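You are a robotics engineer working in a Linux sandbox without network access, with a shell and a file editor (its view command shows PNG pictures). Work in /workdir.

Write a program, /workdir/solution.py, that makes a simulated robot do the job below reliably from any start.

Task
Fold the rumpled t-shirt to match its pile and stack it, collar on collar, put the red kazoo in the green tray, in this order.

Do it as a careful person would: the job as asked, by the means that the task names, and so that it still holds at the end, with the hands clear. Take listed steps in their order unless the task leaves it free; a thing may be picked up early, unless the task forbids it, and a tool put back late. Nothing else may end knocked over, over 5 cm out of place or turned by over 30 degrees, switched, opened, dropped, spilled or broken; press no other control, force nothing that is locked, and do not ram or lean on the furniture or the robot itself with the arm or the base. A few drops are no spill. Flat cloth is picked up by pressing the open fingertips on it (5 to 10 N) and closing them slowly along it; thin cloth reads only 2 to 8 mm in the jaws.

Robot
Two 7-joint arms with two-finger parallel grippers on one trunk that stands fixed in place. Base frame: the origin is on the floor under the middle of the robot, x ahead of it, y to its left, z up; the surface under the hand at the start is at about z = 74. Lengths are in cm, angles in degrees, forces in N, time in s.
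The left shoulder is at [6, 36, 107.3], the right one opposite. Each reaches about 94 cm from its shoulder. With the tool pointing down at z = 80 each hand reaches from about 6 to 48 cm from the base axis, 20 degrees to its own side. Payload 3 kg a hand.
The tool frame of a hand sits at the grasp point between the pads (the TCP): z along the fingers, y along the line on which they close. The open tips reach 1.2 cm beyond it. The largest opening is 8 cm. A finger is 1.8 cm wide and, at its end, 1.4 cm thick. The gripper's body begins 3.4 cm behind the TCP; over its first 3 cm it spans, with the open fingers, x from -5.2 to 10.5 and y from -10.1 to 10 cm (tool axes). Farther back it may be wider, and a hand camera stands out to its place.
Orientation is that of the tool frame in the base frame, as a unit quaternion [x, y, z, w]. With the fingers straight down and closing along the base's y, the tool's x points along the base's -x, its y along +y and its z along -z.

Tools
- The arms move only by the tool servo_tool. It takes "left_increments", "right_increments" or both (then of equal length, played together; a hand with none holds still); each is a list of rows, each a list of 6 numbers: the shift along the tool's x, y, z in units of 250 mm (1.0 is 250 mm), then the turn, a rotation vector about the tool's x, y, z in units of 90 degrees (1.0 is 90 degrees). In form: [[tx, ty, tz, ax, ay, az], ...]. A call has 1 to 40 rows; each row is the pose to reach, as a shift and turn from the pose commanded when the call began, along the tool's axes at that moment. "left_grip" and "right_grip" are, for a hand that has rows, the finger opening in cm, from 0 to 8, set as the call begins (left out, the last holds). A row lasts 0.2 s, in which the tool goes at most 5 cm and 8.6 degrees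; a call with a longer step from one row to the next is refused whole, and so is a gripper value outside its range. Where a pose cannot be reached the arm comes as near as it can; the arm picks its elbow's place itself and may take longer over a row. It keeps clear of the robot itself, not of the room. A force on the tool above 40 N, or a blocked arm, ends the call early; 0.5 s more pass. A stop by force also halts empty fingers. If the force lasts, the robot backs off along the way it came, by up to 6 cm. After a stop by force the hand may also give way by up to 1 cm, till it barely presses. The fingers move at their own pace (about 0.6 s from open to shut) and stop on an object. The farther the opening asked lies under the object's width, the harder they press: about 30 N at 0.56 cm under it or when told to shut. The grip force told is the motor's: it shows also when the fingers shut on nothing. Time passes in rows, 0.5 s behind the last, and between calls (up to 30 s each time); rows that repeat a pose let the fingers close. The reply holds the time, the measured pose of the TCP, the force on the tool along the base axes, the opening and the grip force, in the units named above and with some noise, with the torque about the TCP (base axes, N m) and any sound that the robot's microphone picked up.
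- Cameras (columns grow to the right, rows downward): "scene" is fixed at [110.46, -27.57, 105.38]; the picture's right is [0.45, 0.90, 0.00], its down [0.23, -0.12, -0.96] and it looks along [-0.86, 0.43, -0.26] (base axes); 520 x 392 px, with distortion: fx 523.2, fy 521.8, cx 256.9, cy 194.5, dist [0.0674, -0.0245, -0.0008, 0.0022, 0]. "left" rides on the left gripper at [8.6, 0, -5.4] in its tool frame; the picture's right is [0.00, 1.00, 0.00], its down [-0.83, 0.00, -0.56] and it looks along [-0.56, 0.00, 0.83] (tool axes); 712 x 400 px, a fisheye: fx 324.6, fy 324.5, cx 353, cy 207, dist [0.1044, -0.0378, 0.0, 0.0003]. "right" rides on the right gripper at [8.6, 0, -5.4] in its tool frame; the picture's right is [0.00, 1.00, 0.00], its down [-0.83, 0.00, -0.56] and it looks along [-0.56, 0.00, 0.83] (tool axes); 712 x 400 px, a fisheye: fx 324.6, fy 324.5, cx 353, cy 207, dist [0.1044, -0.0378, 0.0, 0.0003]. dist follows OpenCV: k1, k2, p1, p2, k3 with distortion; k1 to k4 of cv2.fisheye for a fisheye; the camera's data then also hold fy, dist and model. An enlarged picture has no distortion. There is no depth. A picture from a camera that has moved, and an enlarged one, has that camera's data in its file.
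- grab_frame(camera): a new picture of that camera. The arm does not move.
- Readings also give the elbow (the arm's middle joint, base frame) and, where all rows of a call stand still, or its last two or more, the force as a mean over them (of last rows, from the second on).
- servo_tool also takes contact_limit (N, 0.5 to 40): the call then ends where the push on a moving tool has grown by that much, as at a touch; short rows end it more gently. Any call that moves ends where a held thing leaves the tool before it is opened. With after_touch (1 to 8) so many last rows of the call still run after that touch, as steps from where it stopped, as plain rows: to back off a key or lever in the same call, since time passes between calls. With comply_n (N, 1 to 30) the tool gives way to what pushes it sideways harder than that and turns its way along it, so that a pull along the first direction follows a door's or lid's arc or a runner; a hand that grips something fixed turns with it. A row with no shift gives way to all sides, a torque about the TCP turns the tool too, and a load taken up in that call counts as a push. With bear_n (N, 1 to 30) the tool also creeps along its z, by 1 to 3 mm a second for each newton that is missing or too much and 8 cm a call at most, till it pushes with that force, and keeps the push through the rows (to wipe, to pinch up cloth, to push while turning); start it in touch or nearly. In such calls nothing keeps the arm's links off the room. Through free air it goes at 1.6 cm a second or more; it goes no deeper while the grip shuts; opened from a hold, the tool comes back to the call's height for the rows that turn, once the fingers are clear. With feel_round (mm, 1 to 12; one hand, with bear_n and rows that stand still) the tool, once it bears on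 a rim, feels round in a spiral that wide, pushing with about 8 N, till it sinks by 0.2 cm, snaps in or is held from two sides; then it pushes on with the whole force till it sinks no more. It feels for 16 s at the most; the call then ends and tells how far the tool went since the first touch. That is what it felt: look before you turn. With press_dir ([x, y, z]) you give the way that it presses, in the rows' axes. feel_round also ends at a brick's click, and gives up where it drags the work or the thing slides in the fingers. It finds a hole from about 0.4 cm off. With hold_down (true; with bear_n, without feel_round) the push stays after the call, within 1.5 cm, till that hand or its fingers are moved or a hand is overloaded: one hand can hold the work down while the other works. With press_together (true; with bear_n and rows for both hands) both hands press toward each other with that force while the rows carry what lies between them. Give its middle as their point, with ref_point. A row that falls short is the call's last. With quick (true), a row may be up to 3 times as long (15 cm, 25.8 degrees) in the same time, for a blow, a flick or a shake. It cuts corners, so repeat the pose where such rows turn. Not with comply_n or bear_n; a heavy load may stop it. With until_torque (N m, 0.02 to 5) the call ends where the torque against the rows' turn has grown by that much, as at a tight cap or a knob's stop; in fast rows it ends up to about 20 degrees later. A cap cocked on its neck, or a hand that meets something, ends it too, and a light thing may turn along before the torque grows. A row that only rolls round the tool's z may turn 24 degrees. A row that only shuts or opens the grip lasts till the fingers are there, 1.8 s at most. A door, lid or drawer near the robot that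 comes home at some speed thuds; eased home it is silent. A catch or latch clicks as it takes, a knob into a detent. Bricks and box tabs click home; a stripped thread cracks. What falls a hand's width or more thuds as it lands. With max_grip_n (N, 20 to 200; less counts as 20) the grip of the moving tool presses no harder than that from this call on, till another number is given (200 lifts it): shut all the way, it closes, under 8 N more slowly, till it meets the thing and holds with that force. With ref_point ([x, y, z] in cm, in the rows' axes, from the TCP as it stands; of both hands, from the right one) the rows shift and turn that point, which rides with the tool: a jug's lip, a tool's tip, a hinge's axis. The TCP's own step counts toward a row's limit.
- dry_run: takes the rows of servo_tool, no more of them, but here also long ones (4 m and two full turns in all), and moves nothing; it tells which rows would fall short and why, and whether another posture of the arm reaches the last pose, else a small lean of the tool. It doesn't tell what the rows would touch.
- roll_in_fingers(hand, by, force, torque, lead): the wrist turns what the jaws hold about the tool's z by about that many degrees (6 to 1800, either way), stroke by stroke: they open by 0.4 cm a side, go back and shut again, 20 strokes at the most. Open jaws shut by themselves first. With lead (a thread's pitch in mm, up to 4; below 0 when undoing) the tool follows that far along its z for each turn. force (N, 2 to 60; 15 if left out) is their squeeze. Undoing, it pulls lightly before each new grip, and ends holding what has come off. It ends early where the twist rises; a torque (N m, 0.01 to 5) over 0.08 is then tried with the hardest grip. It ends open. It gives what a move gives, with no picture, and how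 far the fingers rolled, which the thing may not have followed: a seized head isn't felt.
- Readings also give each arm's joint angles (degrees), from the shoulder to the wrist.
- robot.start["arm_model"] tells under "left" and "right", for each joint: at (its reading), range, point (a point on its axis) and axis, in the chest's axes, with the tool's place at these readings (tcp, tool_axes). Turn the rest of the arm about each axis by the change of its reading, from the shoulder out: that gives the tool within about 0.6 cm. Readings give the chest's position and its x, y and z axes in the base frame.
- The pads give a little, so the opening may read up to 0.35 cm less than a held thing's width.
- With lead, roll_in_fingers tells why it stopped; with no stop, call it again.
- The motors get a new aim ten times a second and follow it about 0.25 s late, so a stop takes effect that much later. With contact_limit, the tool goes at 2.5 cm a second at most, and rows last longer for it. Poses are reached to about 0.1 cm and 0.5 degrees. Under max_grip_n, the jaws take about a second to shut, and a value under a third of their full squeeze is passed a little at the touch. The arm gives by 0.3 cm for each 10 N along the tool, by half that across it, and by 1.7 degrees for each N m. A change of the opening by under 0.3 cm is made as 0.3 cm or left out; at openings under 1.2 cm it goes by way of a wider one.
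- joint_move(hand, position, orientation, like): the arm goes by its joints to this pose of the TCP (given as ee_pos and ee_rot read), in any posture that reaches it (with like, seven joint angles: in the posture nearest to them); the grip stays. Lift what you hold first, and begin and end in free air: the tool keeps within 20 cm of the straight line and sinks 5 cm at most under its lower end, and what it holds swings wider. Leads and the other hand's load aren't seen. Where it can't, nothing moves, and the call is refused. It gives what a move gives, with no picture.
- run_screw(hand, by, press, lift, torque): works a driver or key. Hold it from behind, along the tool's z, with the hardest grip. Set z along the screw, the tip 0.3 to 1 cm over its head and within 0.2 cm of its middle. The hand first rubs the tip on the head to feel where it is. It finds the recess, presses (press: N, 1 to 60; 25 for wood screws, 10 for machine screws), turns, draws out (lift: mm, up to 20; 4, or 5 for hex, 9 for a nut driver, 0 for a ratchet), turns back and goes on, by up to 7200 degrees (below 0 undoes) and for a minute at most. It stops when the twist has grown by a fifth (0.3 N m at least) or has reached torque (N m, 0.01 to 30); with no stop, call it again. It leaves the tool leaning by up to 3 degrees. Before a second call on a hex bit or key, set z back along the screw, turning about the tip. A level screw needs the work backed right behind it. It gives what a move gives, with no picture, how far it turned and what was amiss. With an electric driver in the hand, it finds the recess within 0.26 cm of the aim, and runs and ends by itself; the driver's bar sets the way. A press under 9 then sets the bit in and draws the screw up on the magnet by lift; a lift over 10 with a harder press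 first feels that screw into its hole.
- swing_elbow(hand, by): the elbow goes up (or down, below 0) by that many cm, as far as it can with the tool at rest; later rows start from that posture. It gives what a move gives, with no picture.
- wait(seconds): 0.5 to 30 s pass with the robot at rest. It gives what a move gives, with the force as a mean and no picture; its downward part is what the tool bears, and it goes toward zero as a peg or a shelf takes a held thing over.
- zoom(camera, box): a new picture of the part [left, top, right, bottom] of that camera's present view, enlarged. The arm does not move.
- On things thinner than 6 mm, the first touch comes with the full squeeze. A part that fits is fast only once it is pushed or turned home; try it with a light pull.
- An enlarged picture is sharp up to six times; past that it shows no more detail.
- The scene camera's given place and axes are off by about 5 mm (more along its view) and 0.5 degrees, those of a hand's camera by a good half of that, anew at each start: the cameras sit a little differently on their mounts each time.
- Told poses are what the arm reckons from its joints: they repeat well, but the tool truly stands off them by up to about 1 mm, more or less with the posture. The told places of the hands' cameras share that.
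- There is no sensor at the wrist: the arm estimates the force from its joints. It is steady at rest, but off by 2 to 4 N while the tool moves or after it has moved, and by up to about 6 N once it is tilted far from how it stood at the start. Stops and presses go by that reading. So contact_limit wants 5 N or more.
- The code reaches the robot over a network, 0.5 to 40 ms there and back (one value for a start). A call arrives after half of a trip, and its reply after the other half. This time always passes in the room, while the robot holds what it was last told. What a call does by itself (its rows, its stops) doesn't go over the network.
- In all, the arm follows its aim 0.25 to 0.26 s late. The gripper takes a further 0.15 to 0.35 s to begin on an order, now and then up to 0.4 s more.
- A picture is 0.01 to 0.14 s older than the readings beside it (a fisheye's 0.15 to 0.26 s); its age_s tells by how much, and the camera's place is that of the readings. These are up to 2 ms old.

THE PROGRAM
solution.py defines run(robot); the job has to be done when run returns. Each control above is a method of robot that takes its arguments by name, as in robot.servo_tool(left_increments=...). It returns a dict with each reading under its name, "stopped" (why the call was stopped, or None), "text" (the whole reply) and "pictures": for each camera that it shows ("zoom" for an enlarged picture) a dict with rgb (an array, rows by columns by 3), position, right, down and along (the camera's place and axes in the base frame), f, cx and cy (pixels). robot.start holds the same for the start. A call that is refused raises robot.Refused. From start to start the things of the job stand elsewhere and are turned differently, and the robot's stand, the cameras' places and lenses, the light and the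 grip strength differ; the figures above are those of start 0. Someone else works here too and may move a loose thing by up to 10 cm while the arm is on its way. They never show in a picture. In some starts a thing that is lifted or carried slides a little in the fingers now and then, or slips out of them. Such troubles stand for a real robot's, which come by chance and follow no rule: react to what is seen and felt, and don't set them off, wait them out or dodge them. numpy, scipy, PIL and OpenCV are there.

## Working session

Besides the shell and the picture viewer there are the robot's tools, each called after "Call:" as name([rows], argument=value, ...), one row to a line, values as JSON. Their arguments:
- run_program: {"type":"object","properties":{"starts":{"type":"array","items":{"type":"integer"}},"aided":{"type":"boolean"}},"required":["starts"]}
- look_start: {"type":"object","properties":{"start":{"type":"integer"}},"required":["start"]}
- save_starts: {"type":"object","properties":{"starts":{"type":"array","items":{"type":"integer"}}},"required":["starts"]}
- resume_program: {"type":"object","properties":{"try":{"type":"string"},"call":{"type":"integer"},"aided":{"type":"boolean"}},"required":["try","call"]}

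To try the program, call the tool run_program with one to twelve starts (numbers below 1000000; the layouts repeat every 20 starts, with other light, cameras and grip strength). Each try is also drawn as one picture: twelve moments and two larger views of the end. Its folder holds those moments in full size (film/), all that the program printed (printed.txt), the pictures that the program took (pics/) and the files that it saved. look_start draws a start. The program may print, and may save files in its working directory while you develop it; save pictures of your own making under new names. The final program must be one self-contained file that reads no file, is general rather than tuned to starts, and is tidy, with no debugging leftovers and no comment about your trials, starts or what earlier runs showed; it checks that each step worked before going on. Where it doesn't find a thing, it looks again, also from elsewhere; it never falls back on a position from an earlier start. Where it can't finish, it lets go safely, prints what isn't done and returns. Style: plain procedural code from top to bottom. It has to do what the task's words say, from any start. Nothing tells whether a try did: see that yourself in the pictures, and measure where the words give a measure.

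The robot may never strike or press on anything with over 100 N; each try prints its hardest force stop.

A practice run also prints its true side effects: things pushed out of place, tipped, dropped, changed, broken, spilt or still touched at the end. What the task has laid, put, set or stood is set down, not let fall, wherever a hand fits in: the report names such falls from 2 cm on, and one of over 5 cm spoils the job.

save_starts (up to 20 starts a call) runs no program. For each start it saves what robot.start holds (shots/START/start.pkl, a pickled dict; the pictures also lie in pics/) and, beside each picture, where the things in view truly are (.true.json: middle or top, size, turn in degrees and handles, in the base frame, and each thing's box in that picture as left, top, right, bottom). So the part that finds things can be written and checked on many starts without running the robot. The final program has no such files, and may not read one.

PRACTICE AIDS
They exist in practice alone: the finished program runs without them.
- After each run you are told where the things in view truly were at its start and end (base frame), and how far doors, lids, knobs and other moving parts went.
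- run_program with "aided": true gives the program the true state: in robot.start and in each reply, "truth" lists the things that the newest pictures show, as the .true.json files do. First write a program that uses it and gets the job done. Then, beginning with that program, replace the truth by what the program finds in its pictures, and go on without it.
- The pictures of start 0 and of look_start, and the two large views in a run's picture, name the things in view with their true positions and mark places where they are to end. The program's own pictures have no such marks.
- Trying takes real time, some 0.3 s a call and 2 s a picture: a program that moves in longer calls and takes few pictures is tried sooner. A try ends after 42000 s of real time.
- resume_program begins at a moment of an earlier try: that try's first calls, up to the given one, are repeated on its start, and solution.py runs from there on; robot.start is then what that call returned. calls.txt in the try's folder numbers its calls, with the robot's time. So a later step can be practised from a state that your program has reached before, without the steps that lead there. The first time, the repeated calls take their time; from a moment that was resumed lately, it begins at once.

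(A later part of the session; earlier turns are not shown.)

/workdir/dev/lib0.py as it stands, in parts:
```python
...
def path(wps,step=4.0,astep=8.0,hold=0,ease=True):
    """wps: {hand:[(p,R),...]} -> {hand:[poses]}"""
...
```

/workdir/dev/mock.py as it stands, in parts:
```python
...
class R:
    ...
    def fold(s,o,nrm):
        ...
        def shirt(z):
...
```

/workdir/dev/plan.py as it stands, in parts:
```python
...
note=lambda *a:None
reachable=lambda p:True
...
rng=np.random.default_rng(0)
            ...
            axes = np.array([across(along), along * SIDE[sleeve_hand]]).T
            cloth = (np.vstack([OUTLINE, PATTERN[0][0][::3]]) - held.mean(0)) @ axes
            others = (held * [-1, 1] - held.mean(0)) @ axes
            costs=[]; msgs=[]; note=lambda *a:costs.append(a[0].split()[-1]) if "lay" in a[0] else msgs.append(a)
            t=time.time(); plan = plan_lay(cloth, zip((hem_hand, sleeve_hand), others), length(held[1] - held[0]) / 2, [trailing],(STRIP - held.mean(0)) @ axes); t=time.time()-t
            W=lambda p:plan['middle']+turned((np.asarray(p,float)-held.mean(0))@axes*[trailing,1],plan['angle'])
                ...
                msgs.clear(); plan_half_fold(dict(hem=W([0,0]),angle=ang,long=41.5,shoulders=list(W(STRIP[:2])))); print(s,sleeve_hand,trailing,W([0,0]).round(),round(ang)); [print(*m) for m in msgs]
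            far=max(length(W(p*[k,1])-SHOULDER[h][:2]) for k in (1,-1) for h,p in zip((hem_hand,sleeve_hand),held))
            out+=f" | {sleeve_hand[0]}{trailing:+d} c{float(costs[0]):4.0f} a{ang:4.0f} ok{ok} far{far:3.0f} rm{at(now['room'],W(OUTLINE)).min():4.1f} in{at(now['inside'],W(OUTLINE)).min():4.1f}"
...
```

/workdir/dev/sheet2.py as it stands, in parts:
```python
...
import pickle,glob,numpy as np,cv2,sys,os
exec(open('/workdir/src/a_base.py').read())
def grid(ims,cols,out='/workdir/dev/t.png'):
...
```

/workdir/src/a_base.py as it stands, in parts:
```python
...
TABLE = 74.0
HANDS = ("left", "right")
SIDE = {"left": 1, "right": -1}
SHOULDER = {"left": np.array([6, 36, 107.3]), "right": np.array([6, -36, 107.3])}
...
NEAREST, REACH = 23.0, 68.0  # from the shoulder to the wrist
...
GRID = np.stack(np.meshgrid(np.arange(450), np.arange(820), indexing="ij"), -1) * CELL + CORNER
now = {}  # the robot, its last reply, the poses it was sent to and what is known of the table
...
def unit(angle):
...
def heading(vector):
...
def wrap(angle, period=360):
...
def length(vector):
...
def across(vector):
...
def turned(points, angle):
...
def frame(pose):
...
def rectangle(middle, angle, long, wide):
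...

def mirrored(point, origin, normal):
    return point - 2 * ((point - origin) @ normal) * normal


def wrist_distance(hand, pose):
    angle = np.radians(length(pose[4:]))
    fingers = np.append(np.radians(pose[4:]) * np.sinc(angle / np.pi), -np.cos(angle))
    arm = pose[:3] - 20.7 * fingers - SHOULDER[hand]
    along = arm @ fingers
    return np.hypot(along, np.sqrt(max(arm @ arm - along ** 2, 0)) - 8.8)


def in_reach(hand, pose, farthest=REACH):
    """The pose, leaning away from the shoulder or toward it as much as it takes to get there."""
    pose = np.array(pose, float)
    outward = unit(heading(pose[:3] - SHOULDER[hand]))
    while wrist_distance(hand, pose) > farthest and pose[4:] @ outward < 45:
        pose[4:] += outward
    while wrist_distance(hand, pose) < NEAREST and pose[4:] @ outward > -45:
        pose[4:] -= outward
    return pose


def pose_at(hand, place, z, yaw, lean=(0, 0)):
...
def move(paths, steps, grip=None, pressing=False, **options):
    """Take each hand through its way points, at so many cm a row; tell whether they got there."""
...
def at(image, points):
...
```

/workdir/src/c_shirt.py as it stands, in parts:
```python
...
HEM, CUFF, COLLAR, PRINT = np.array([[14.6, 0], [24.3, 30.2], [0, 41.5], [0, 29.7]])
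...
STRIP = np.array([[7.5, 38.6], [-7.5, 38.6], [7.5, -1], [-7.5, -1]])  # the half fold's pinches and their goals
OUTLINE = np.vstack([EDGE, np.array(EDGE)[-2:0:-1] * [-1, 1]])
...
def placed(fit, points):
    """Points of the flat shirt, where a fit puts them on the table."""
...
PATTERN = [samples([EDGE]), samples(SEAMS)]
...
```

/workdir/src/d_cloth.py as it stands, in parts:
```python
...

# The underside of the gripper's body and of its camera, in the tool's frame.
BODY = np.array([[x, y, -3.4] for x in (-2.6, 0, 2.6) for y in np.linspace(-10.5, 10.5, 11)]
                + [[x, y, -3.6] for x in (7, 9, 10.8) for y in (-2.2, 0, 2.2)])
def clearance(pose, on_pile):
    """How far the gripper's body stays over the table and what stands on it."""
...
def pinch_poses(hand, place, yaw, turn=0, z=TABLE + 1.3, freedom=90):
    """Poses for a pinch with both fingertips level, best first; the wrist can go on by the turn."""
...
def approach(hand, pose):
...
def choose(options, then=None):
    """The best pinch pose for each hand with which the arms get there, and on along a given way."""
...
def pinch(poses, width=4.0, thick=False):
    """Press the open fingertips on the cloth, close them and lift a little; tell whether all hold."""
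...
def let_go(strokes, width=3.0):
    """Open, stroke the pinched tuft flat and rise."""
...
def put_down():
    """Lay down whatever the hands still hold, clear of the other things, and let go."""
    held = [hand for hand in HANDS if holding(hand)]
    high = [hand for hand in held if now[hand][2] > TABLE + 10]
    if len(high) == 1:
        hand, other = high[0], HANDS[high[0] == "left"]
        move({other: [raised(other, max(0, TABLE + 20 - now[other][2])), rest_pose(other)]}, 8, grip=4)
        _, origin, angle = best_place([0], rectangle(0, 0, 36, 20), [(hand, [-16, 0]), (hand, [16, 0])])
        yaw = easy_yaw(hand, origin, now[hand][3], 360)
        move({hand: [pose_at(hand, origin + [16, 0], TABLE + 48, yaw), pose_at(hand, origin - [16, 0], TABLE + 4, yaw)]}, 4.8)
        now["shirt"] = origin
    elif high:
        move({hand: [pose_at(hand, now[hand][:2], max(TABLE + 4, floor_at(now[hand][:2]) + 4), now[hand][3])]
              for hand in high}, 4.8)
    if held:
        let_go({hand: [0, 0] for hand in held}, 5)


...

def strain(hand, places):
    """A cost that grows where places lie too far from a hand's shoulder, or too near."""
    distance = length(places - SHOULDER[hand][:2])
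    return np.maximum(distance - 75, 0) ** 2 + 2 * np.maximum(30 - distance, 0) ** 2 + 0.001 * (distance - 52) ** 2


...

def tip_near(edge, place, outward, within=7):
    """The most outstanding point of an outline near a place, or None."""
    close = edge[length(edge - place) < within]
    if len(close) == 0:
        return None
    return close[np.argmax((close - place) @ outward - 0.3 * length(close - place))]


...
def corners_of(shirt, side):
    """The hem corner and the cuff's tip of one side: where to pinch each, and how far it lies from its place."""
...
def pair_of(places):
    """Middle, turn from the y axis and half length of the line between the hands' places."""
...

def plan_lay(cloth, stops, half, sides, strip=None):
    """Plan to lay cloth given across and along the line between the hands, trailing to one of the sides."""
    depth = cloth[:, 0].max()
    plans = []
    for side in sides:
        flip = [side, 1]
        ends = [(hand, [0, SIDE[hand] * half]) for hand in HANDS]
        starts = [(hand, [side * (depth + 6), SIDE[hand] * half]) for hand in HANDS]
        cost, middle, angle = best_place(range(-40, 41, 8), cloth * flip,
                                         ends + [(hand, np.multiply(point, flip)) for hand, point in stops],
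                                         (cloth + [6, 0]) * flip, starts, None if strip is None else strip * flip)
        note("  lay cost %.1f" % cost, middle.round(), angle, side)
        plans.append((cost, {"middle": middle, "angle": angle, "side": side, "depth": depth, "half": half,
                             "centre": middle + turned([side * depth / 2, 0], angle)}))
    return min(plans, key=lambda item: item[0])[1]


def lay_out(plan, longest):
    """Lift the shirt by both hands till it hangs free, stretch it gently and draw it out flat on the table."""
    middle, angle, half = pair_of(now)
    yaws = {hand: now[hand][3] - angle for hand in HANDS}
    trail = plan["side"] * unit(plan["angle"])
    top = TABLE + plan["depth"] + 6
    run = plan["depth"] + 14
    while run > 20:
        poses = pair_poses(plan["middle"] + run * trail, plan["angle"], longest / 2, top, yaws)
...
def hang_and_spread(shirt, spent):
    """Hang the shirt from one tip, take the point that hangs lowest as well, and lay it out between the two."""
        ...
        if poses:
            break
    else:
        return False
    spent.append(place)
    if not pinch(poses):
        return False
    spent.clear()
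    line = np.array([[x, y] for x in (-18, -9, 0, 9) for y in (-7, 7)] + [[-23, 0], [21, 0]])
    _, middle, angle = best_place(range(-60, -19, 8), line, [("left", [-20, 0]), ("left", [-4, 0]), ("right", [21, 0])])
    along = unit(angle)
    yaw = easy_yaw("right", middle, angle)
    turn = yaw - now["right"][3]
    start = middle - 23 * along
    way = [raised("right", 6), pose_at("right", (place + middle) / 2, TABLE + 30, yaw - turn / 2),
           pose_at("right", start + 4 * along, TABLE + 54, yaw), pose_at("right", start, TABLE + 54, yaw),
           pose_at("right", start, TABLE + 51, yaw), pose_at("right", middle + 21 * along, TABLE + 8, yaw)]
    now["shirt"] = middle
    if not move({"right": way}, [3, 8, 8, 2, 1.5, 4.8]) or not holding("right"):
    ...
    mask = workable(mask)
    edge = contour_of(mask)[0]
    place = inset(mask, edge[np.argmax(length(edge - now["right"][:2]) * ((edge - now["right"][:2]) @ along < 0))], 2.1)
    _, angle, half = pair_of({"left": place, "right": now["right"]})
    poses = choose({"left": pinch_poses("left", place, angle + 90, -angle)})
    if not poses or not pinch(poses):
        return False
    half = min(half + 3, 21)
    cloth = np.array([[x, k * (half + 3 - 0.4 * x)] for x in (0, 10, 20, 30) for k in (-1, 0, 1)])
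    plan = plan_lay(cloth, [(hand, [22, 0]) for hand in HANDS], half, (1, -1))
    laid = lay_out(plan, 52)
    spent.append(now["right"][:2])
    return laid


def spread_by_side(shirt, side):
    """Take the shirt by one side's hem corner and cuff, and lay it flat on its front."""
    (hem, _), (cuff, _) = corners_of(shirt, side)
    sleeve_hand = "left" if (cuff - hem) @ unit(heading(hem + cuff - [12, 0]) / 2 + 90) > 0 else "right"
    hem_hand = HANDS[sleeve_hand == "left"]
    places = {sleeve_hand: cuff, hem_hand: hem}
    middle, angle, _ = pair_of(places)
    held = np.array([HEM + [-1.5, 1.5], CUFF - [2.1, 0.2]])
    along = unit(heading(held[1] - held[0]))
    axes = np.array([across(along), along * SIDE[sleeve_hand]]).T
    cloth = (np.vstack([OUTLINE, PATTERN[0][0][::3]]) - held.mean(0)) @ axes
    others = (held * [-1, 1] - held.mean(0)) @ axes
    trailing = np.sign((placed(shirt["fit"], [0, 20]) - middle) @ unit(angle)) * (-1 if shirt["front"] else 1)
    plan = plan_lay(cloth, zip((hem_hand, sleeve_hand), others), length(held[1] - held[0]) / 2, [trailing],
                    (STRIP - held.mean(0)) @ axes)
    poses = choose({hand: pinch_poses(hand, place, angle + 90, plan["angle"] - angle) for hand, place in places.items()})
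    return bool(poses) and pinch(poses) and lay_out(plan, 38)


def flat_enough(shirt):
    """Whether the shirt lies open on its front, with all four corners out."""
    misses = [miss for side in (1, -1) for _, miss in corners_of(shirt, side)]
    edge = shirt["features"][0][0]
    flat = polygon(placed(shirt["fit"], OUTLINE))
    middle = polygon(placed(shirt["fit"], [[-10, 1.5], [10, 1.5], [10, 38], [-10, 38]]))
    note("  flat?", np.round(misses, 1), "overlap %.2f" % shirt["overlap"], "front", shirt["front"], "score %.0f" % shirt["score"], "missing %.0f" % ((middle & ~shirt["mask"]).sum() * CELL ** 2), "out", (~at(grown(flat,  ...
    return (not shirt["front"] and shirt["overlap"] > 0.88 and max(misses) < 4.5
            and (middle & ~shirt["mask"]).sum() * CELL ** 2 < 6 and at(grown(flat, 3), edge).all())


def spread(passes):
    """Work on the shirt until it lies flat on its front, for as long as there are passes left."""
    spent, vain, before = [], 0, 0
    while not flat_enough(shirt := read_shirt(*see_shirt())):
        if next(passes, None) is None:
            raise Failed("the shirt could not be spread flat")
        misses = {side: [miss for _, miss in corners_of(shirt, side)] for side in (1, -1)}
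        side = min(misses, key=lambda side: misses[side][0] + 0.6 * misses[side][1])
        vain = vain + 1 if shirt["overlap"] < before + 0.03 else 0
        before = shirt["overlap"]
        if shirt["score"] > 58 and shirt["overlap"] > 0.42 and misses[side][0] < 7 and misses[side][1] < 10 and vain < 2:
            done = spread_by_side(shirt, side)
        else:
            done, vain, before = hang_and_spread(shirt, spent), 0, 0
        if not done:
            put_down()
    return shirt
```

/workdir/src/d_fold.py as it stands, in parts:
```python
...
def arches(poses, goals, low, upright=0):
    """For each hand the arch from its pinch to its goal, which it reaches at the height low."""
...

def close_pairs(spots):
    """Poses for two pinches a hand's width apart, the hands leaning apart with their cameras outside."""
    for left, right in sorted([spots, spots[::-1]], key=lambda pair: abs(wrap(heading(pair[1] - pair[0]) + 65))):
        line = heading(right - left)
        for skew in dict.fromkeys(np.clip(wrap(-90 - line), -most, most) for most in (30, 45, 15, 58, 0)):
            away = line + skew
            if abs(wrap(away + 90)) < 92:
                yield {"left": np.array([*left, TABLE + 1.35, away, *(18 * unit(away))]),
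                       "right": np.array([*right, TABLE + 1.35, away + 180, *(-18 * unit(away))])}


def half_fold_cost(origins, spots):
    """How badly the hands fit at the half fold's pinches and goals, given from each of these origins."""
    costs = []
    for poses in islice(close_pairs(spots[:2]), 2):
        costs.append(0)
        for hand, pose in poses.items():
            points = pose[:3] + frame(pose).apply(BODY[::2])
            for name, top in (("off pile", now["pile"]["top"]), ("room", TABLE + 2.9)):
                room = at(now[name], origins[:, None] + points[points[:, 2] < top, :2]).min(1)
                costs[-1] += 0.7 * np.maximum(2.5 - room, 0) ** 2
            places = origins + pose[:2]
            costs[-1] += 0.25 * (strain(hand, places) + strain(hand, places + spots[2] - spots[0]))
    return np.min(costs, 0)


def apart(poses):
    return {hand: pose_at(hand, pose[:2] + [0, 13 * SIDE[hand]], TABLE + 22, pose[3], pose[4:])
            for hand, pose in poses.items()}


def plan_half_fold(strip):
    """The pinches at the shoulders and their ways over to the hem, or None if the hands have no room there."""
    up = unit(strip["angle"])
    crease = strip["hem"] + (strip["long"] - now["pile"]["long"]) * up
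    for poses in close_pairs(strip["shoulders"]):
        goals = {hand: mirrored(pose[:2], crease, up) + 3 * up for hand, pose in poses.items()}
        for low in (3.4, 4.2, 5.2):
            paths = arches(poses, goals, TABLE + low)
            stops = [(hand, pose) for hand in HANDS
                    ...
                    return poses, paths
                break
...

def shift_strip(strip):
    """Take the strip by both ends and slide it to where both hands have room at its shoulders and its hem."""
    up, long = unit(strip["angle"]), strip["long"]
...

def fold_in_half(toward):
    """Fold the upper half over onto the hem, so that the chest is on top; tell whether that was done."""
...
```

```bash
cd /workdir; cat runs/014_start*/printed.txt | sort -k1,3 | cut -c1-120; grep -h short runs/014_start1/probe.txt | shuf -n 12 --random-source=solution.py | cut -c1-420
```

```text
(46, 16) 100 far left  | 0:xOOO | 20:xOOx | 40:xOOx | 55:xOOx
(46, 16) 100 far right  | 0:xxxx | 20:xOxO | 40:xOxx | 55:xOxx
(46, 16) 62 far left  | 0:xOxx | 20:xxxx | 40:xxxx | 55:xxxx
(46, 16) 62 far right  | 0:xOOO | 20:xOxx | 40:xOOx | 55:xOOx
(46, 16) 76 far left  | 0:xOxx | 20:xOxx | 40:xOxx | 55:xOxx
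(46, 16) 76 far right  | 0:xOxO | 20:xOxx | 40:xOxx | 55:xOxx
(46, 16) 88 far left  | 0:xOxx | 20:xOxx | 40:xOxx | 55:xOxx
(46, 16) 88 far right  | 0:xOxx | 20:xOxx | 40:xOxx | 55:xOxO
(48, -28) -100 far left  | 0:xxxx | 20:xxxx | 40:xxxx | 55:xxxx
(48, -28) -100 far right  | 0:xOxx | 20:xOxx | 40:xOxx | 55:xOxx
(48, -28) -62 far left  | 0:xOxO | 20:xOxO | 40:xOxO | 55:xOxO
(48, -28) -62 far right  | 0:xxxx | 20:xxxx | 40:xOxx | 55:xOxx
(48, -28) -76 far left  | 0:xxxx | 20:Oxxx | 40:xxxO | 55:xxOO
(48, -28) -76 far right  | 0:xxxx | 20:xOxx | 40:xOxx | 55:xOxx
(48, -28) -88 far left  | 0:xxxx | 20:xxxx | 40:xxxx | 55:xxxO
(48, -28) -88 far right  | 0:xxxx | 20:xOxx | 40:xOxx | 55:xOxx
(50, -20) -100 far left  | 0:Oxxx | 20:xxxx | 40:xxxx | 55:OxxO
(50, -20) -100 far right  | 0:xOxx | 20:xOxx | 40:xOxx | 55:xOxx
(50, -20) -62 far left  | 0:OxxO | 20:OxxO | 40:xOxO | 55:xOxO
(50, -20) -62 far right  | 0:xxxx | 20:xxxx | 40:xOxx | 55:xOxx
(50, -20) -76 far left  | 0:OOOO | 20:OxxO | 40:OxxO | 55:OxxO
(50, -20) -76 far right  | 0:xxxx | 20:xOOx | 40:xOOx | 55:xOOx
(50, -20) -88 far left  | 0:OxOx | 20:OOOO | 40:OxxO | 55:OxxO
(50, -20) -88 far right  | 0:xxxx | 20:xOxx | 40:xOxx | 55:xOxx
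(52, 2) 100 far left  | 0:xxxx | 20:xxxx | 40:xxxx | 55:xxxx
(52, 2) 100 far right  | 0:xxxx | 20:xOxx | 40:xOxx | 55:xOxx
(52, 2) 62 far left  | 0:xxxx | 20:xxxx | 40:xxxx | 55:xxxx
(52, 2) 62 far right  | 0:xOxx | 20:xOxx | 40:xOxx | 55:xOxO
(52, 2) 76 far left  | 0:xxxx | 20:xOxx | 40:xxxx | 55:xxxx
(52, 2) 76 far right  | 0:xOxx | 20:xOxx | 40:xOxO | 55:OOxx
(52, 2) 88 far left  | 0:xxxx | 20:xOOx | 40:xxxx | 55:xOxx
(52, 2) 88 far right  | 0:xOxx | 20:xOOO | 40:xOOx | 55:xOxx
(54, 12) 100 far left  | 0:xOOO | 20:OOOO | 40:xOOx | 55:xOOx
(54, 12) 100 far right  | 0:xxxx | 20:xOxx | 40:xOxx | 55:xOxx
(54, 12) 62 far left  | 0:xOxx | 20:xxxx | 40:xxxx | 55:xxxx
(54, 12) 62 far right  | 0:xOOO | 20:xOOx | 40:xOOx | 55:xOOx
(54, 12) 76 far left  | 0:xxxx | 20:xOxx | 40:xOxx | 55:xOxx
(54, 12) 76 far right  | 0:xOxx | 20:xOxx | 40:xOxx | 55:xOxx
(54, 12) 88 far left  | 0:xOxx | 20:xOxx | 40:xOxx | 55:xOxx
(54, 12) 88 far right  | 0:xOxx | 20:xOxx | 40:OOxO | 55:OOxx
(56, -30) -100 far left  | 0:xxxx | 20:xxxx | 40:xxxx | 55:xxxx
(56, -30) -100 far right  | 0:xOxx | 20:xOxx | 40:xOxx | 55:xOxx
(56, -30) -62 far left  | 0:xxxx | 20:xxxx | 40:xxxx | 55:xxxx
(56, -30) -62 far right  | 0:xxxx | 20:xxxx | 40:xOxx | 55:xOxx
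(56, -30) -76 far left  | 0:xxxx | 20:xxxx | 40:xxxx | 55:xxxx
(56, -30) -76 far right  | 0:xxxx | 20:xOxx | 40:xOxx | 55:xOxx
(56, -30) -88 far left  | 0:xxxx | 20:xxxx | 40:xxxx | 55:xxxx
(56, -30) -88 far right  | 0:xxxx | 20:xOxx | 40:xOxx | 55:xOxx
(62, -38) -100 far left  | 0:xxxx | 20:xxxx | 40:xxxx | 55:xxxx
(62, -38) -100 far right  | 0:xxxx | 20:xxxx | 40:xxxx | 55:xxxx
(62, -38) -62 far left  | 0:xxxx | 20:xxxx | 40:xxxx | 55:xxxx
(62, -38) -62 far right  | 0:xxxx | 20:xxxx | 40:xxxx | 55:xxxx
(62, -38) -76 far left  | 0:xxxx | 20:xxxx | 40:xxxx | 55:xxxx
(62, -38) -76 far right  | 0:xxxx | 20:xxxx | 40:xxxx | 55:xxxx
(62, -38) -88 far left  | 0:xxxx | 20:xxxx | 40:xxxx | 55:xxxx
(62, -38) -88 far right  | 0:xxxx | 20:xxxx | 40:xxxx | 55:xxxx
(62, -6) 100 far left  | 0:xxxx | 20:xxxx | 40:xxxx | 55:xxxx
(62, -6) 100 far right  | 0:xxxx | 20:xxxx | 40:xxxx | 55:xxxx
(62, -6) 62 far left  | 0:xxxx | 20:xxxx | 40:xxxx | 55:xxxx
(62, -6) 62 far right  | 0:xOxx | 20:xOxx | 40:xOxx | 55:OOxO
(62, -6) 76 far left  | 0:xxxx | 20:xxxx | 40:xxxx | 55:xxxx
(62, -6) 76 far right  | 0:xOOO | 20:OOxO | 40:xOOO | 55:xOOx
(62, -6) 88 far left  | 0:xxxx | 20:xxxx | 40:xxxx | 55:xxxx
(62, -6) 88 far right  | 0:xxxx | 20:xxxx | 40:xxxx | 55:xxxx
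(64, -48) -100 far left  | 0:xxxx | 20:xxxx | 40:xxxx | 55:xxxx
(64, -48) -100 far right  | 0:xxxx | 20:xxxx | 40:xxxx | 55:xxxx
(64, -48) -62 far left  | 0:xxxx | 20:xxxx | 40:xxxx | 55:xxxx
(64, -48) -62 far right  | 0:xxxx | 20:xxxx | 40:xxxx | 55:xxxx
(64, -48) -76 far left  | 0:xxxx | 20:xxxx | 40:xxxx | 55:xxxx
(64, -48) -76 far right  | 0:xxxx | 20:xxxx | 40:xxxx | 55:xxxx
(64, -48) -88 far left  | 0:xxxx | 20:xxxx | 40:xxxx | 55:xxxx
(64, -48) -88 far right  | 0:xxxx | 20:xxxx | 40:xxxx | 55:xxxx
(48, -28) -88 left 0 (0, 18) left hand would fall short: row 2, 3, 4 (row 2: the arm is stretched; short by 6.6 cm and 0.0 degrees; another posture of the arm reaches the last pose)
(50, -20) -88 right 0 (8, 8) left hand would fall short: row 1 (row 1: the arm would meet the other arm; short by 5.7 cm and 4.0 degrees; another posture of the arm reaches the last pose) right hand would fall short: row 1, 2, 3, 4, 5, 6, 7 (row 1: the arm would meet the other arm; short by 5.1 cm and 25.0 degrees; another posture of the arm reaches the last pose)
(54, 12) 76 left 0 (0, 18) left hand would fall short: row 5, 6, 7 (row 5: joint 1 at its end (1 is at the shoulder); short by 8.1 cm and 0.0 degrees; another posture of the arm reaches the last pose)
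(54, 12) 76 left 0 (18, 0) left hand would fall short: row 5, 6, 7 (row 5: joint 1 at its end (1 is at the shoulder); short by 1.1 cm and 0.0 degrees; another posture of the arm reaches the last pose)
(48, -28) -88 right 55 (8, 8) left hand would fall short: row 5, 6 (row 5: the arm would meet the other arm; short by 1.5 cm and 0.0 degrees; another posture of the arm reaches the last pose) right hand would fall short: row 5 (row 5: the arm would meet the other arm; short by 1.3 cm and 0.0 degrees; another posture of the arm reaches the last pose)
(50, -20) -88 right 40 (18, 0) left hand would fall short: row 2 (row 2: the arm would meet the other arm; short by 2.6 cm and 0.0 degrees; another posture of the arm reaches the last pose)
(54, 12) 76 right 55 (0, 18) left hand would fall short: row 2, 3 (row 2: the arm would meet the other arm; short by 0.8 cm and 0.0 degrees; another posture of the arm reaches the last pose)
(48, -28) -88 right 0 (8, 8) left hand would fall short: row 1 (row 1: the arm would meet the other arm; short by 5.8 cm and 3.0 degrees; another posture of the arm reaches the last pose) right hand would fall short: row 1, 2, 3, 4, 5, 6, 7 (row 1: the arm would meet the other arm; short by 4.8 cm and 21.0 degrees; another posture of the arm reaches the last pose)
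(48, -28) -88 left 40 (18, 18) left hand would fall short: row 3 (row 3: the arm would meet the other arm; short by 10.7 cm and 0.0 degrees; another posture of the arm reaches the last pose)
(48, -28) -88 left 40 (0, 18) left hand would fall short: row 3 (row 3: the arm is stretched; short by 4.4 cm and 0.0 degrees; another posture of the arm reaches the last pose)
(48, -28) -88 right 20 (8, 8) left hand would fall short: row 5, 6 (row 5: the arm would meet the other arm; short by 8.4 cm and 0.0 degrees; another posture of the arm reaches the last pose)
(54, 12) 76 left 20 (18, 0) left hand would fall short: row 5, 6, 7 (row 5: joint 1 at its end (1 is at the shoulder); short by 1.1 cm and 0.0 degrees; another posture of the arm reaches the last pose)
```

```bash
cd /workdir; python3 - <<'EOF'
def sub(f,a,b):
    s=open(f).read(); assert a in s,(f,a); open(f,'w').write(s.replace(a,b))
def cut(f,a,b,new):
    s=open(f).read(); i=s.index(a); j=s.index(b,i); open(f,'w').write(s[:i]+new+s[j:])
cut('src/a_base.py','def wrist_distance','def in_reach','''def wrist_distance(hand, pose, shifts=np.zeros(2)):
    """How far the wrist is from the shoulder in this pose, or with the pose shifted over the table."""
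    angle = np.radians(length(pose[4:]))
    fingers = np.append(np.radians(pose[4:]) * np.sinc(angle / np.pi), -np.cos(angle))
    arm = pose[:3] + shifts @ np.eye(2, 3) - 20.7 * fingers - SHOULDER[hand]
    along = arm @ fingers
    return np.hypot(along, np.sqrt(np.maximum(length(arm) ** 2 - along ** 2, 0)) - 8.8)


''')
sub('src/a_base.py','def mirrored(','''def lattice(first, last, wide):
    """Points at most 5 cm apart over a band that runs along x."""
    return np.array(list(product(np.linspace(first, last, int((last - first) / 5) + 2),
                                 np.linspace(-wide / 2, wide / 2, int(wide / 5) + 2))))


def mirrored(''')
sub('src/d_cloth.py','''# The underside of the gripper's''','''ORIGINS = GRID[50:380:7, 200:640:7].reshape(-1, 2)  # the places tried for laying cloth

# The underside of the gripper's''')
cut('src/d_cloth.py','def strain(','def tip_near','''def everywhere(points, angle):
    return ORIGINS[:, None] + turned(np.reshape(points, (-1, 2)), angle)


def crowding(spots, margin, name="room"):
    """A cost for each origin that grows where its spots come nearer to an obstacle than the margin."""
    room = at(now[name], spots).min(1)
    return np.maximum(margin - room, 0) ** 2 + 40 * np.maximum(-room, 0)


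def lying_cost(spots):
    return 2 * crowding(spots, 4.5) + 1.5 * np.maximum(2.5 - at(now["inside"], spots).min(1), 0) ** 2


def strain(stops, angle):
    """A cost for each origin that grows where the hands' stops lie too far from their shoulders, or too near."""
    distances = np.hstack([length(everywhere(point, angle) - SHOULDER[hand][:2]) for hand, point in stops])
    return (0.5 * np.maximum(distances - 75, 0) ** 2 + 5 * np.maximum(distances - 81, 0) ** 2
            + np.maximum(30 - distances, 0) ** 2 + 0.0005 * (distances - 52) ** 2).sum(1)


def best_place(angles, cost):
    """The least of a cost over all origins and these angles, and the origin and angle that have it."""
    costs = np.array([cost(angle) + 0.002 * (angle - np.mean(angles)) ** 2 for angle in angles])
    turn, index = np.unravel_index(costs.argmin(), costs.shape)
    return costs.min(), ORIGINS[index], angles[turn]


''')
sub('src/d_cloth.py','''best_place([0], rectangle(0, 0, 36, 20), [(hand, [-16, 0]), (hand, [16, 0])])''',
'''best_place([0], lambda angle: lying_cost(everywhere(lattice(-18, 18, 20), angle))
                                      + strain([(hand, [-16, 0]), (hand, [16, 0])], angle))''')
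cut('src/d_cloth.py','def plan_lay(','def lay_out','''def plan_lay(cloth, stops, half, side, strip=None):
    """Plan to lay cloth given across and along the line between the hands, trailing to one side of that line."""
    depth, flip = cloth[:, 0].max(), np.array([side, 1])
    stops = [(hand, [0, SIDE[hand] * half]) for hand in HANDS] + [(hand, point * flip) for hand, point in stops]
    starts = [(hand, [side * (depth + 6), SIDE[hand] * half]) for hand in HANDS]

    def cost(angle):
        later = 0 if strip is None else np.minimum(half_fold_cost(turned(strip * flip, angle)), 12)
        return (lying_cost(everywhere(cloth * flip, angle)) + strain(stops, angle) + later
                + 0.6 * crowding(everywhere((cloth + [6, 0]) * flip, angle), 3) + 0.05 * strain(starts, angle))

    least, middle, angle = best_place(range(-40, 41, 8), cost)
    note("  lay cost %.1f" % least, middle.round(), angle, side)
    return {"cost": least, "middle": middle, "angle": angle, "side": side, "depth": depth, "half": half,
            "centre": middle + turned([side * depth / 2, 0], angle)}


''')
cut('src/d_cloth.py','    line = np.array([[x, y] for x in (-18','    along = unit(angle)','''    stops = [("left", [-20, 0]), ("left", [-4, 0]), ("right", [21, 0])]
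    line = np.vstack([lattice(-18, 9, 14), [[-23, 0], [15, 0], [21, 0]]])
    _, middle, angle = best_place(range(-60, -19, 8),
                                  lambda angle: lying_cost(everywhere(line, angle)) + strain(stops, angle))
''')
cut('src/d_cloth.py','    cloth = np.array([[x, k * (half + 3','    laid = ','''    cloth = np.array([[x, k * (half + 3 - 0.4 * x)] for x in range(0, 31, 6) for k in np.linspace(-1, 1, 7)])
    plan = min((plan_lay(cloth, [(hand, [22, 0]) for hand in HANDS], half, side) for side in (1, -1)),
               key=lambda plan: plan["cost"])
''')
sub('src/d_cloth.py','np.vstack([OUTLINE, PATTERN[0][0][::3]])','np.vstack([OUTLINE, PATTERN[0][0][::3], lattice(5, 35, 19)[:, ::-1]])')
sub('src/d_cloth.py','/ 2, [trailing],','/ 2, trailing,')
cut('src/d_fold.py','def close_pairs','def apart','''def close_pairs(spots):
    """Poses for two pinches a hand's width apart, the hands leaning apart with their cameras outside."""
    for left, right in sorted([spots, spots[::-1]], key=lambda pair: abs(wrap(heading(pair[1] - pair[0]) + 60))):
        line = heading(right - left)
        skews = dict.fromkeys(np.clip(wrap(-90 - line), -most, most) for most in (30, 45, 15, 58))
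        for (first, second), skew in product(((18, 18), (22, 8), (8, 22)), skews):
            away = line + skew
            if abs(wrap(away + 90)) < 85:
                yield {"left": np.array([*left, TABLE + 1.35, away, *(first * unit(away))]),
                       "right": np.array([*right, TABLE + 1.35, away + 180, *(-second * unit(away))])}


def half_fold_cost(spots):
    """A cost for each origin of how badly the hands fit at the half fold's pinches and goals."""
    costs = []
    for poses in islice(close_pairs(spots[:2]), 2):
        costs.append(0.004 * wrap(poses["left"][3] + 90) ** 2)
        for hand, pose in poses.items():
            points = pose[:3] + frame(pose).apply(BODY[::2])
            for name, top in (("off pile", now["pile"]["top"]), ("room", TABLE + 2.9)):
                costs[-1] += 0.7 * crowding(everywhere(points[points[:, 2] < top, :2], 0), 2.5, name)
            for shift, most in ((np.zeros(2), REACH - 1.5), (spots[2] - spots[0], REACH + 1)):
                distance = wrist_distance(hand, pose, ORIGINS + shift)
                costs[-1] += np.maximum(distance - most, 0) ** 2 + np.maximum(NEAREST + 4 - distance, 0) ** 2
    return np.min(costs, 0)


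''')
cut('src/d_fold.py','def plan_half_fold','def fold_in_half','''def half_fold_ways(strip):
    """The pinches at the shoulders and their ways over to the hem for which the hands have room."""
    up = unit(strip["angle"])
    crease = strip["hem"] + (strip["long"] - now["pile"]["long"]) * up
    for poses in close_pairs(strip["shoulders"]):
        if all(clearance(pose, False) > 0.1 and wrist_distance(hand, pose) < REACH + 2 for hand, pose in poses.items()):
            goals = {hand: mirrored(pose[:2], crease, up) + 3 * up for hand, pose in poses.items()}
            for low in (3.4, 4.2, 5.2):
                paths = arches(poses, goals, TABLE + low)
                if all(clearance(path[-1] - [*(past * up), 0, 0, 0, 0], False) > 0.1
                       and wrist_distance(hand, path[-1]) < REACH + 2 for hand, path in paths.items() for past in (0, 5)):
                    note("   pair", np.round(poses["left"]), np.round(poses["right"]), low)
                    yield poses, paths
                    break


def plan_half_fold(strip):
    for poses, paths in islice(half_fold_ways(strip), 6):
        if reachable({hand: [pose] + approach(hand, poses[hand])[::3] + paths[hand]
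                      for hand, pose in apart(poses).items()}):
            return poses, paths
    return None


def shift_strip(strip):
    """Slide the strip by a leading corner at each end to where both hands have room for the half fold."""
    long, left = strip["long"], np.sign(unit(strip["angle"])[1])
    ends = dict(zip(HANDS, np.array([[long - 4.5, 0], [2, 0]])[::int(left)]))

    def cost(angle):
        moves = everywhere(list(ends.values()), angle) - strip["hem"] - turned(list(ends.values()), strip["angle"])
        return (lying_cost(everywhere(lattice(0, long, 19), angle)) + strain(ends.items(), angle)
                + half_fold_cost(turned(STRIP[:, ::-1], angle)) + 0.1 * length(moves).sum(1))

    _, hem, angle = best_place(90 * left + np.arange(-64, 1, 8), cost)
    turn = wrap(angle - strip["angle"])
    for end in ends.values():
        shift = hem + turned(end, angle) - strip["hem"] - turned(end, strip["angle"])
        end[1] = 7.2 * np.sign(shift @ across(unit(strip["angle"] + turn / 2)))
    note("  shift to", hem, angle, ends)

    def way(poses):
        return {hand: [pose_at(hand, strip["hem"] + part * (hem - strip["hem"])
                               + turned(ends[hand], strip["angle"] + part * turn), TABLE + 2.6,
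                               pose[3] + part * turn, turned(pose[4:], part * turn)) for part in (0.25, 0.5, 0.75, 1)]
                for hand, pose in poses.items()}

    poses = choose({hand: pinch_poses(hand, strip["hem"] + turned(end, strip["angle"]), strip["angle"] + 90, turn)
                    for hand, end in ends.items()}, way)
    if poses and pinch(poses, 3) and move(way(poses), 2.5):
        let_go({hand: 2 * np.sign(end[0] - long / 2) * unit(angle) for hand, end in ends.items()})
        now["shirt"] = hem + long / 2 * unit(angle)
        return angle
    put_down()
    return strip["angle"]


''')
sub('src/d_fold.py','''            shift_strip(strip)
''','''            toward = shift_strip(strip)
''')
s=open('dev/plan.py').read()
s=s.replace("PATTERN[0][0][::3]])","PATTERN[0][0][::3], lattice(5, 35, 19)[:, ::-1]])").replace("[trailing],(STRIP","trailing,(STRIP")
s=s.replace("            far=max(","""            sh=''
            if ok<8:
                st=dict(hem=W([0,0]),angle=ang,long=41.5); msgs.clear(); choose=lambda o,w:msgs.append(all(o.values())); put_down=lambda:0; shift_strip(st); _,hem,a2,_e=msgs[0]; k2=0
                for k in range(8):
                    d=rng.normal(0,1.0,2); k2+=plan_half_fold(dict(hem=hem+d,angle=a2,long=41.5,shoulders=list(hem+d+turned(STRIP[:2,::-1],a2)))) is not None
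                sh=f'>{a2:.0f}:{k2}'+('' if msgs[1] else '!')
            far=max(""").replace("ok{ok} ","ok{ok}{sh:8s} ")
open('dev/plan.py','w').write(s)
EOF
python3 dev/plan.py
```

```text
 0 | l+1 c  25 a  88 ok8         far 79 rm 5.3 in 1.4 | l-1 c  14 a 116 ok8         far 76 rm 5.4 in 7.0 | r+1 c  14 a -64 ok3>-138:8  far 74 rm 4.8 in 2.2 | r-1 c  13 a -92 ok7>-138:8  far 76 rm 4.0 in 7.4
 1 | l+1 c  26 a  88 ok8         far 78 rm 4.2 in 0.4 | l-1 c  14 a 124 ok0>58:8    far 75 rm 7.5 in 7.0 | r+1 c  15 a -64 ok1>-122:8  far 72 rm 4.7 in 2.6 | r-1 c   9 a-100 ok8         far 76 rm 5.6 in 6.2
 2 | l+1 c 162 a 112 ok0>50:8    far 83 rm 1.6 in-3.0 | l-1 c  37 a 132 ok0>50:8    far 78 rm 5.9 in 0.2 | r+1 c  67 a -32 ok0>-122:8  far 78 rm 3.6 in 0.2 | r-1 c  19 a -76 ok0>-122:8  far 77 rm 5.5 in 1.4
 3 | l+1 c  42 a  72 ok8         far 79 rm 2.0 in 0.8 | l-1 c  22 a 108 ok5>26:8    far 75 rm 2.4 in 1.8 | r+1 c  31 a -72 ok4>-154:2  far 78 rm 2.8 in 0.8 | r-1 c  27 a -84 ok1>-154:2  far 79 rm 3.2 in 1.8
 4 | l+1 c  30 a  88 ok8         far 78 rm 3.4 in 1.2 | l-1 c  19 a 116 ok8         far 78 rm 3.6 in 8.2 | r+1 c  23 a -64 ok8         far 76 rm 2.7 in 3.4 | r-1 c  14 a-100 ok8         far 76 rm 5.6 in 7.0
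 5 | l+1 c  25 a  88 ok8         far 79 rm 5.2 in 1.4 | l-1 c  15 a 116 ok7>50:8    far 76 rm 3.9 in 7.0 | r+1 c  17 a -64 ok7>-130:8  far 74 rm 3.6 in 2.2 | r-1 c  10 a -92 ok8         far 75 rm 4.1 in 6.0
 6 | l+1 c  77 a  88 ok8         far 78 rm 2.0 in-0.6 | l-1 c  31 a 108 ok7>34:8    far 75 rm 1.7 in 2.0 | r+1 c  45 a -72 ok0>-154:7  far 77 rm 1.6 in 1.0 | r-1 c  43 a -76 ok0>-154:8  far 79 rm 2.5 in 2.4
 7 | l+1 c  60 a  96 ok8         far 77 rm 0.6 in 1.4 | l-1 c  25 a 140 ok0>42:8    far 78 rm 4.6 in 9.4 | r+1 c  50 a -72 ok2>-146:8  far 77 rm 2.6 in 9.2 | r-1 c  48 a -92 ok7>-146:8  far 81 rm 3.9 in13.6
 8 | l+1 c  40 a  88 ok8         far 77 rm 3.0 in 1.6 | l-1 c  17 a 116 ok8         far 76 rm 3.7 in 7.2 | r+1 c  26 a -72 ok8         far 75 rm 2.9 in 5.8 | r-1 c  19 a-100 ok8         far 77 rm 5.0 in 8.8
 9 | l+1 c  47 a  80 ok8         far 76 rm 0.7 in 7.6 | l-1 c  31 a 116 ok6>42:8    far 80 rm 4.8 in15.4 | r+1 c  56 a -72 ok0>-154:8  far 78 rm 0.8 in11.2 | r-1 c  36 a-100 ok8         far 79 rm 1.7 in14.2
10 | l+1 c  60 a  88 ok8         far 81 rm 3.7 in-0.8 | l-1 c  18 a 108 ok8         far 78 rm 4.2 in 1.8 | r+1 c  26 a -72 ok8         far 75 rm 3.6 in 0.8 | r-1 c  16 a -84 ok8         far 76 rm 4.0 in 1.8
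11 | l+1 c  25 a  88 ok8         far 77 rm 3.4 in 2.2 | l-1 c  18 a 116 ok8         far 75 rm 3.8 in 6.4 | r+1 c  26 a -72 ok7>-138:8  far 76 rm 4.1 in 6.4 | r-1 c  18 a -92 ok8         far 75 rm 2.7 in 6.6
12 | l+1 c  18 a  72 ok8         far 79 rm 3.4 in 3.2 | l-1 c  14 a 116 ok8         far 76 rm 4.8 in 7.4 | r+1 c  14 a -64 ok4>-122:8  far 74 rm 5.3 in 2.6 | r-1 c   6 a-116 ok8         far 76 rm 6.7 in 1.8
13 | l+1 c  78 a  96 ok8         far 80 rm 2.4 in-1.4 | l-1 c  31 a 116 ok4>50:8    far 77 rm 2.1 in 3.6 | r+1 c  42 a -64 ok2>-146:8  far 77 rm 3.0 in 1.6 | r-1 c  35 a -76 ok6>-146:8  far 75 rm 1.6 in 2.2
14 | l+1 c  22 a  80 ok8         far 76 rm 3.4 in 2.0 | l-1 c  14 a 100 ok8         far 75 rm 3.9 in 4.4 | r+1 c  18 a -72 ok5>-154:8  far 74 rm 3.2 in 1.4 | r-1 c  15 a-108 ok7>-154:8  far 74 rm 3.6 in 5.2
15 | l+1 c  10 a  80 ok8         far 77 rm 5.0 in 5.8 | l-1 c  13 a  84 ok8         far 78 rm 7.0 in 6.2 | r+1 c  11 a -40 ok7>-130:8  far 74 rm 5.6 in 1.4 | r-1 c   4 a-132 ok8         far 76 rm 4.3 in 2.6
16 | l+1 c  30 a 112 ok4>58:8    far 75 rm 5.0 in 1.6 | l-1 c  14 a 124 ok0>58:8    far 75 rm 6.1 in 6.4 | r+1 c  17 a -64 ok0>-122:8  far 72 rm 5.4 in 2.2 | r-1 c  14 a -84 ok0>-122:8  far 75 rm 7.6 in 6.4
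17 | l+1 c  28 a  88 ok8         far 79 rm 5.2 in 1.2 | l-1 c  14 a 116 ok6>50:8    far 76 rm 5.4 in 6.8 | r+1 c  14 a -64 ok8         far 74 rm 4.6 in 2.0 | r-1 c  10 a-108 ok8         far 76 rm 5.2 in 3.6
18 | l+1 c  26 a  80 ok8         far 79 rm 3.0 in 1.8 | l-1 c  14 a 108 ok8         far 75 rm 4.2 in 5.0 | r+1 c  17 a -72 ok3>-138:8  far 74 rm 3.9 in 4.0 | r-1 c  16 a -76 ok3>-138:8  far 76 rm 4.0 in 5.4
19 | l+1 c  76 a  96 ok8         far 80 rm 2.1 in-1.2 | l-1 c  36 a 108 ok8         far 79 rm 2.3 in 3.4 | r+1 c  39 a -72 ok1>-146:8  far 74 rm 2.4 in 1.2 | r-1 c  31 a -76 ok5>-146:8  far 77 rm 2.4 in 4.0
0.9608402252197266
```

```bash
cd /workdir; python3 - <<'EOF'
def sub(f,a,b):
    s=open(f).read(); assert a in s,(f,a); open(f,'w').write(s.replace(a,b))
def cut(f,a,b,new):
    s=open(f).read(); i=s.index(a); j=s.index(b,i); open(f,'w').write(s[:i]+new+s[j:])
cut('src/d_cloth.py','def spread_by_side','def flat_enough','''def plan_by_side(shirt, side):
    """Plan to take the shirt by one side's hem corner and cuff and lay it on its front; None if they don't show."""
    (hem, hem_miss), (cuff, cuff_miss) = corners_of(shirt, side)
    if hem_miss > 7 or cuff_miss > 10:
        return None
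    sleeve_hand = "left" if (cuff - hem) @ unit(heading(hem + cuff - [12, 0]) + 90) > 0 else "right"
    hem_hand = HANDS[sleeve_hand == "left"]
    places = {sleeve_hand: cuff, hem_hand: hem}
    middle, angle, _ = pair_of(places)
    held = np.array([HEM + [-1.5, 1.5], CUFF - [2.1, 0.2]])
    along = unit(heading(held[1] - held[0]))
    points = OUTLINE, PATTERN[0][0][::3], lattice(5, 35, 19)[:, ::-1]
    cloth, others, strip = ((part - held.mean(0)) @ np.array([across(along), along * SIDE[sleeve_hand]]).T
                            for part in (np.vstack(points), held * [-1, 1], STRIP))
    stops, half = list(zip((hem_hand, sleeve_hand), others)), length(held[1] - held[0]) / 2
    trailing = np.sign((placed(shirt["fit"], [0, 20]) - middle) @ unit(angle)) * (-1 if shirt["front"] else 1)
    plan = plan_lay(cloth, stops, half, trailing, strip)
    if plan["cost"] > 100:  # No room this way round: lay it on its back, to be turned over by the other side.
        plan = dict(plan_lay(cloth, stops, half, -trailing), cost=100)
    return dict(plan, places=places, turn=plan["angle"] - angle, rank=hem_miss + 0.6 * cuff_miss + 0.05 * plan["cost"])


def spread_by_side(plans):
    for plan in sorted(plans, key=lambda plan: plan["rank"]):
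        yaw = pair_of(plan["places"])[1] + 90
        poses = choose({hand: pinch_poses(hand, place, yaw, plan["turn"]) for hand, place in plan["places"].items()})
        if poses:
            return pinch(poses) and lay_out(plan, 38)
    return False


''')
cut('src/d_cloth.py','        misses = {side: [miss for','        if not done:','''        vain = vain + 1 if shirt["overlap"] < before + 0.03 else 0
        before = shirt["overlap"]
        known = shirt["score"] > 58 and shirt["overlap"] > 0.42 and vain < 3
        plans = [plan for side in (1, -1) if known and (plan := plan_by_side(shirt, side))]
        if plans:
            done = spread_by_side(plans)
        else:
            done, vain, before = hang_and_spread(shirt, spent), 0, 0
''')
sub('src/d_cloth.py','''        if not done:
            put_down()''','''        if not done:
            vain += bool(plans)
            put_down()''')
EOF
git diff --stat 2>/dev/null; grep -n "sleeve_hand = " old/src_ctx5/d_cloth.py src/d_cloth.py
```

```text
old/src_ctx5/d_cloth.py:281:    sleeve_hand = "left" if (cuff - hem) @ unit(heading(hem + cuff - [12, 0]) / 2 + 90) > 0 else "right"
src/d_cloth.py:297:    sleeve_hand = "left" if (cuff - hem) @ unit(heading(hem + cuff - [12, 0]) + 90) > 0 else "right"
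```

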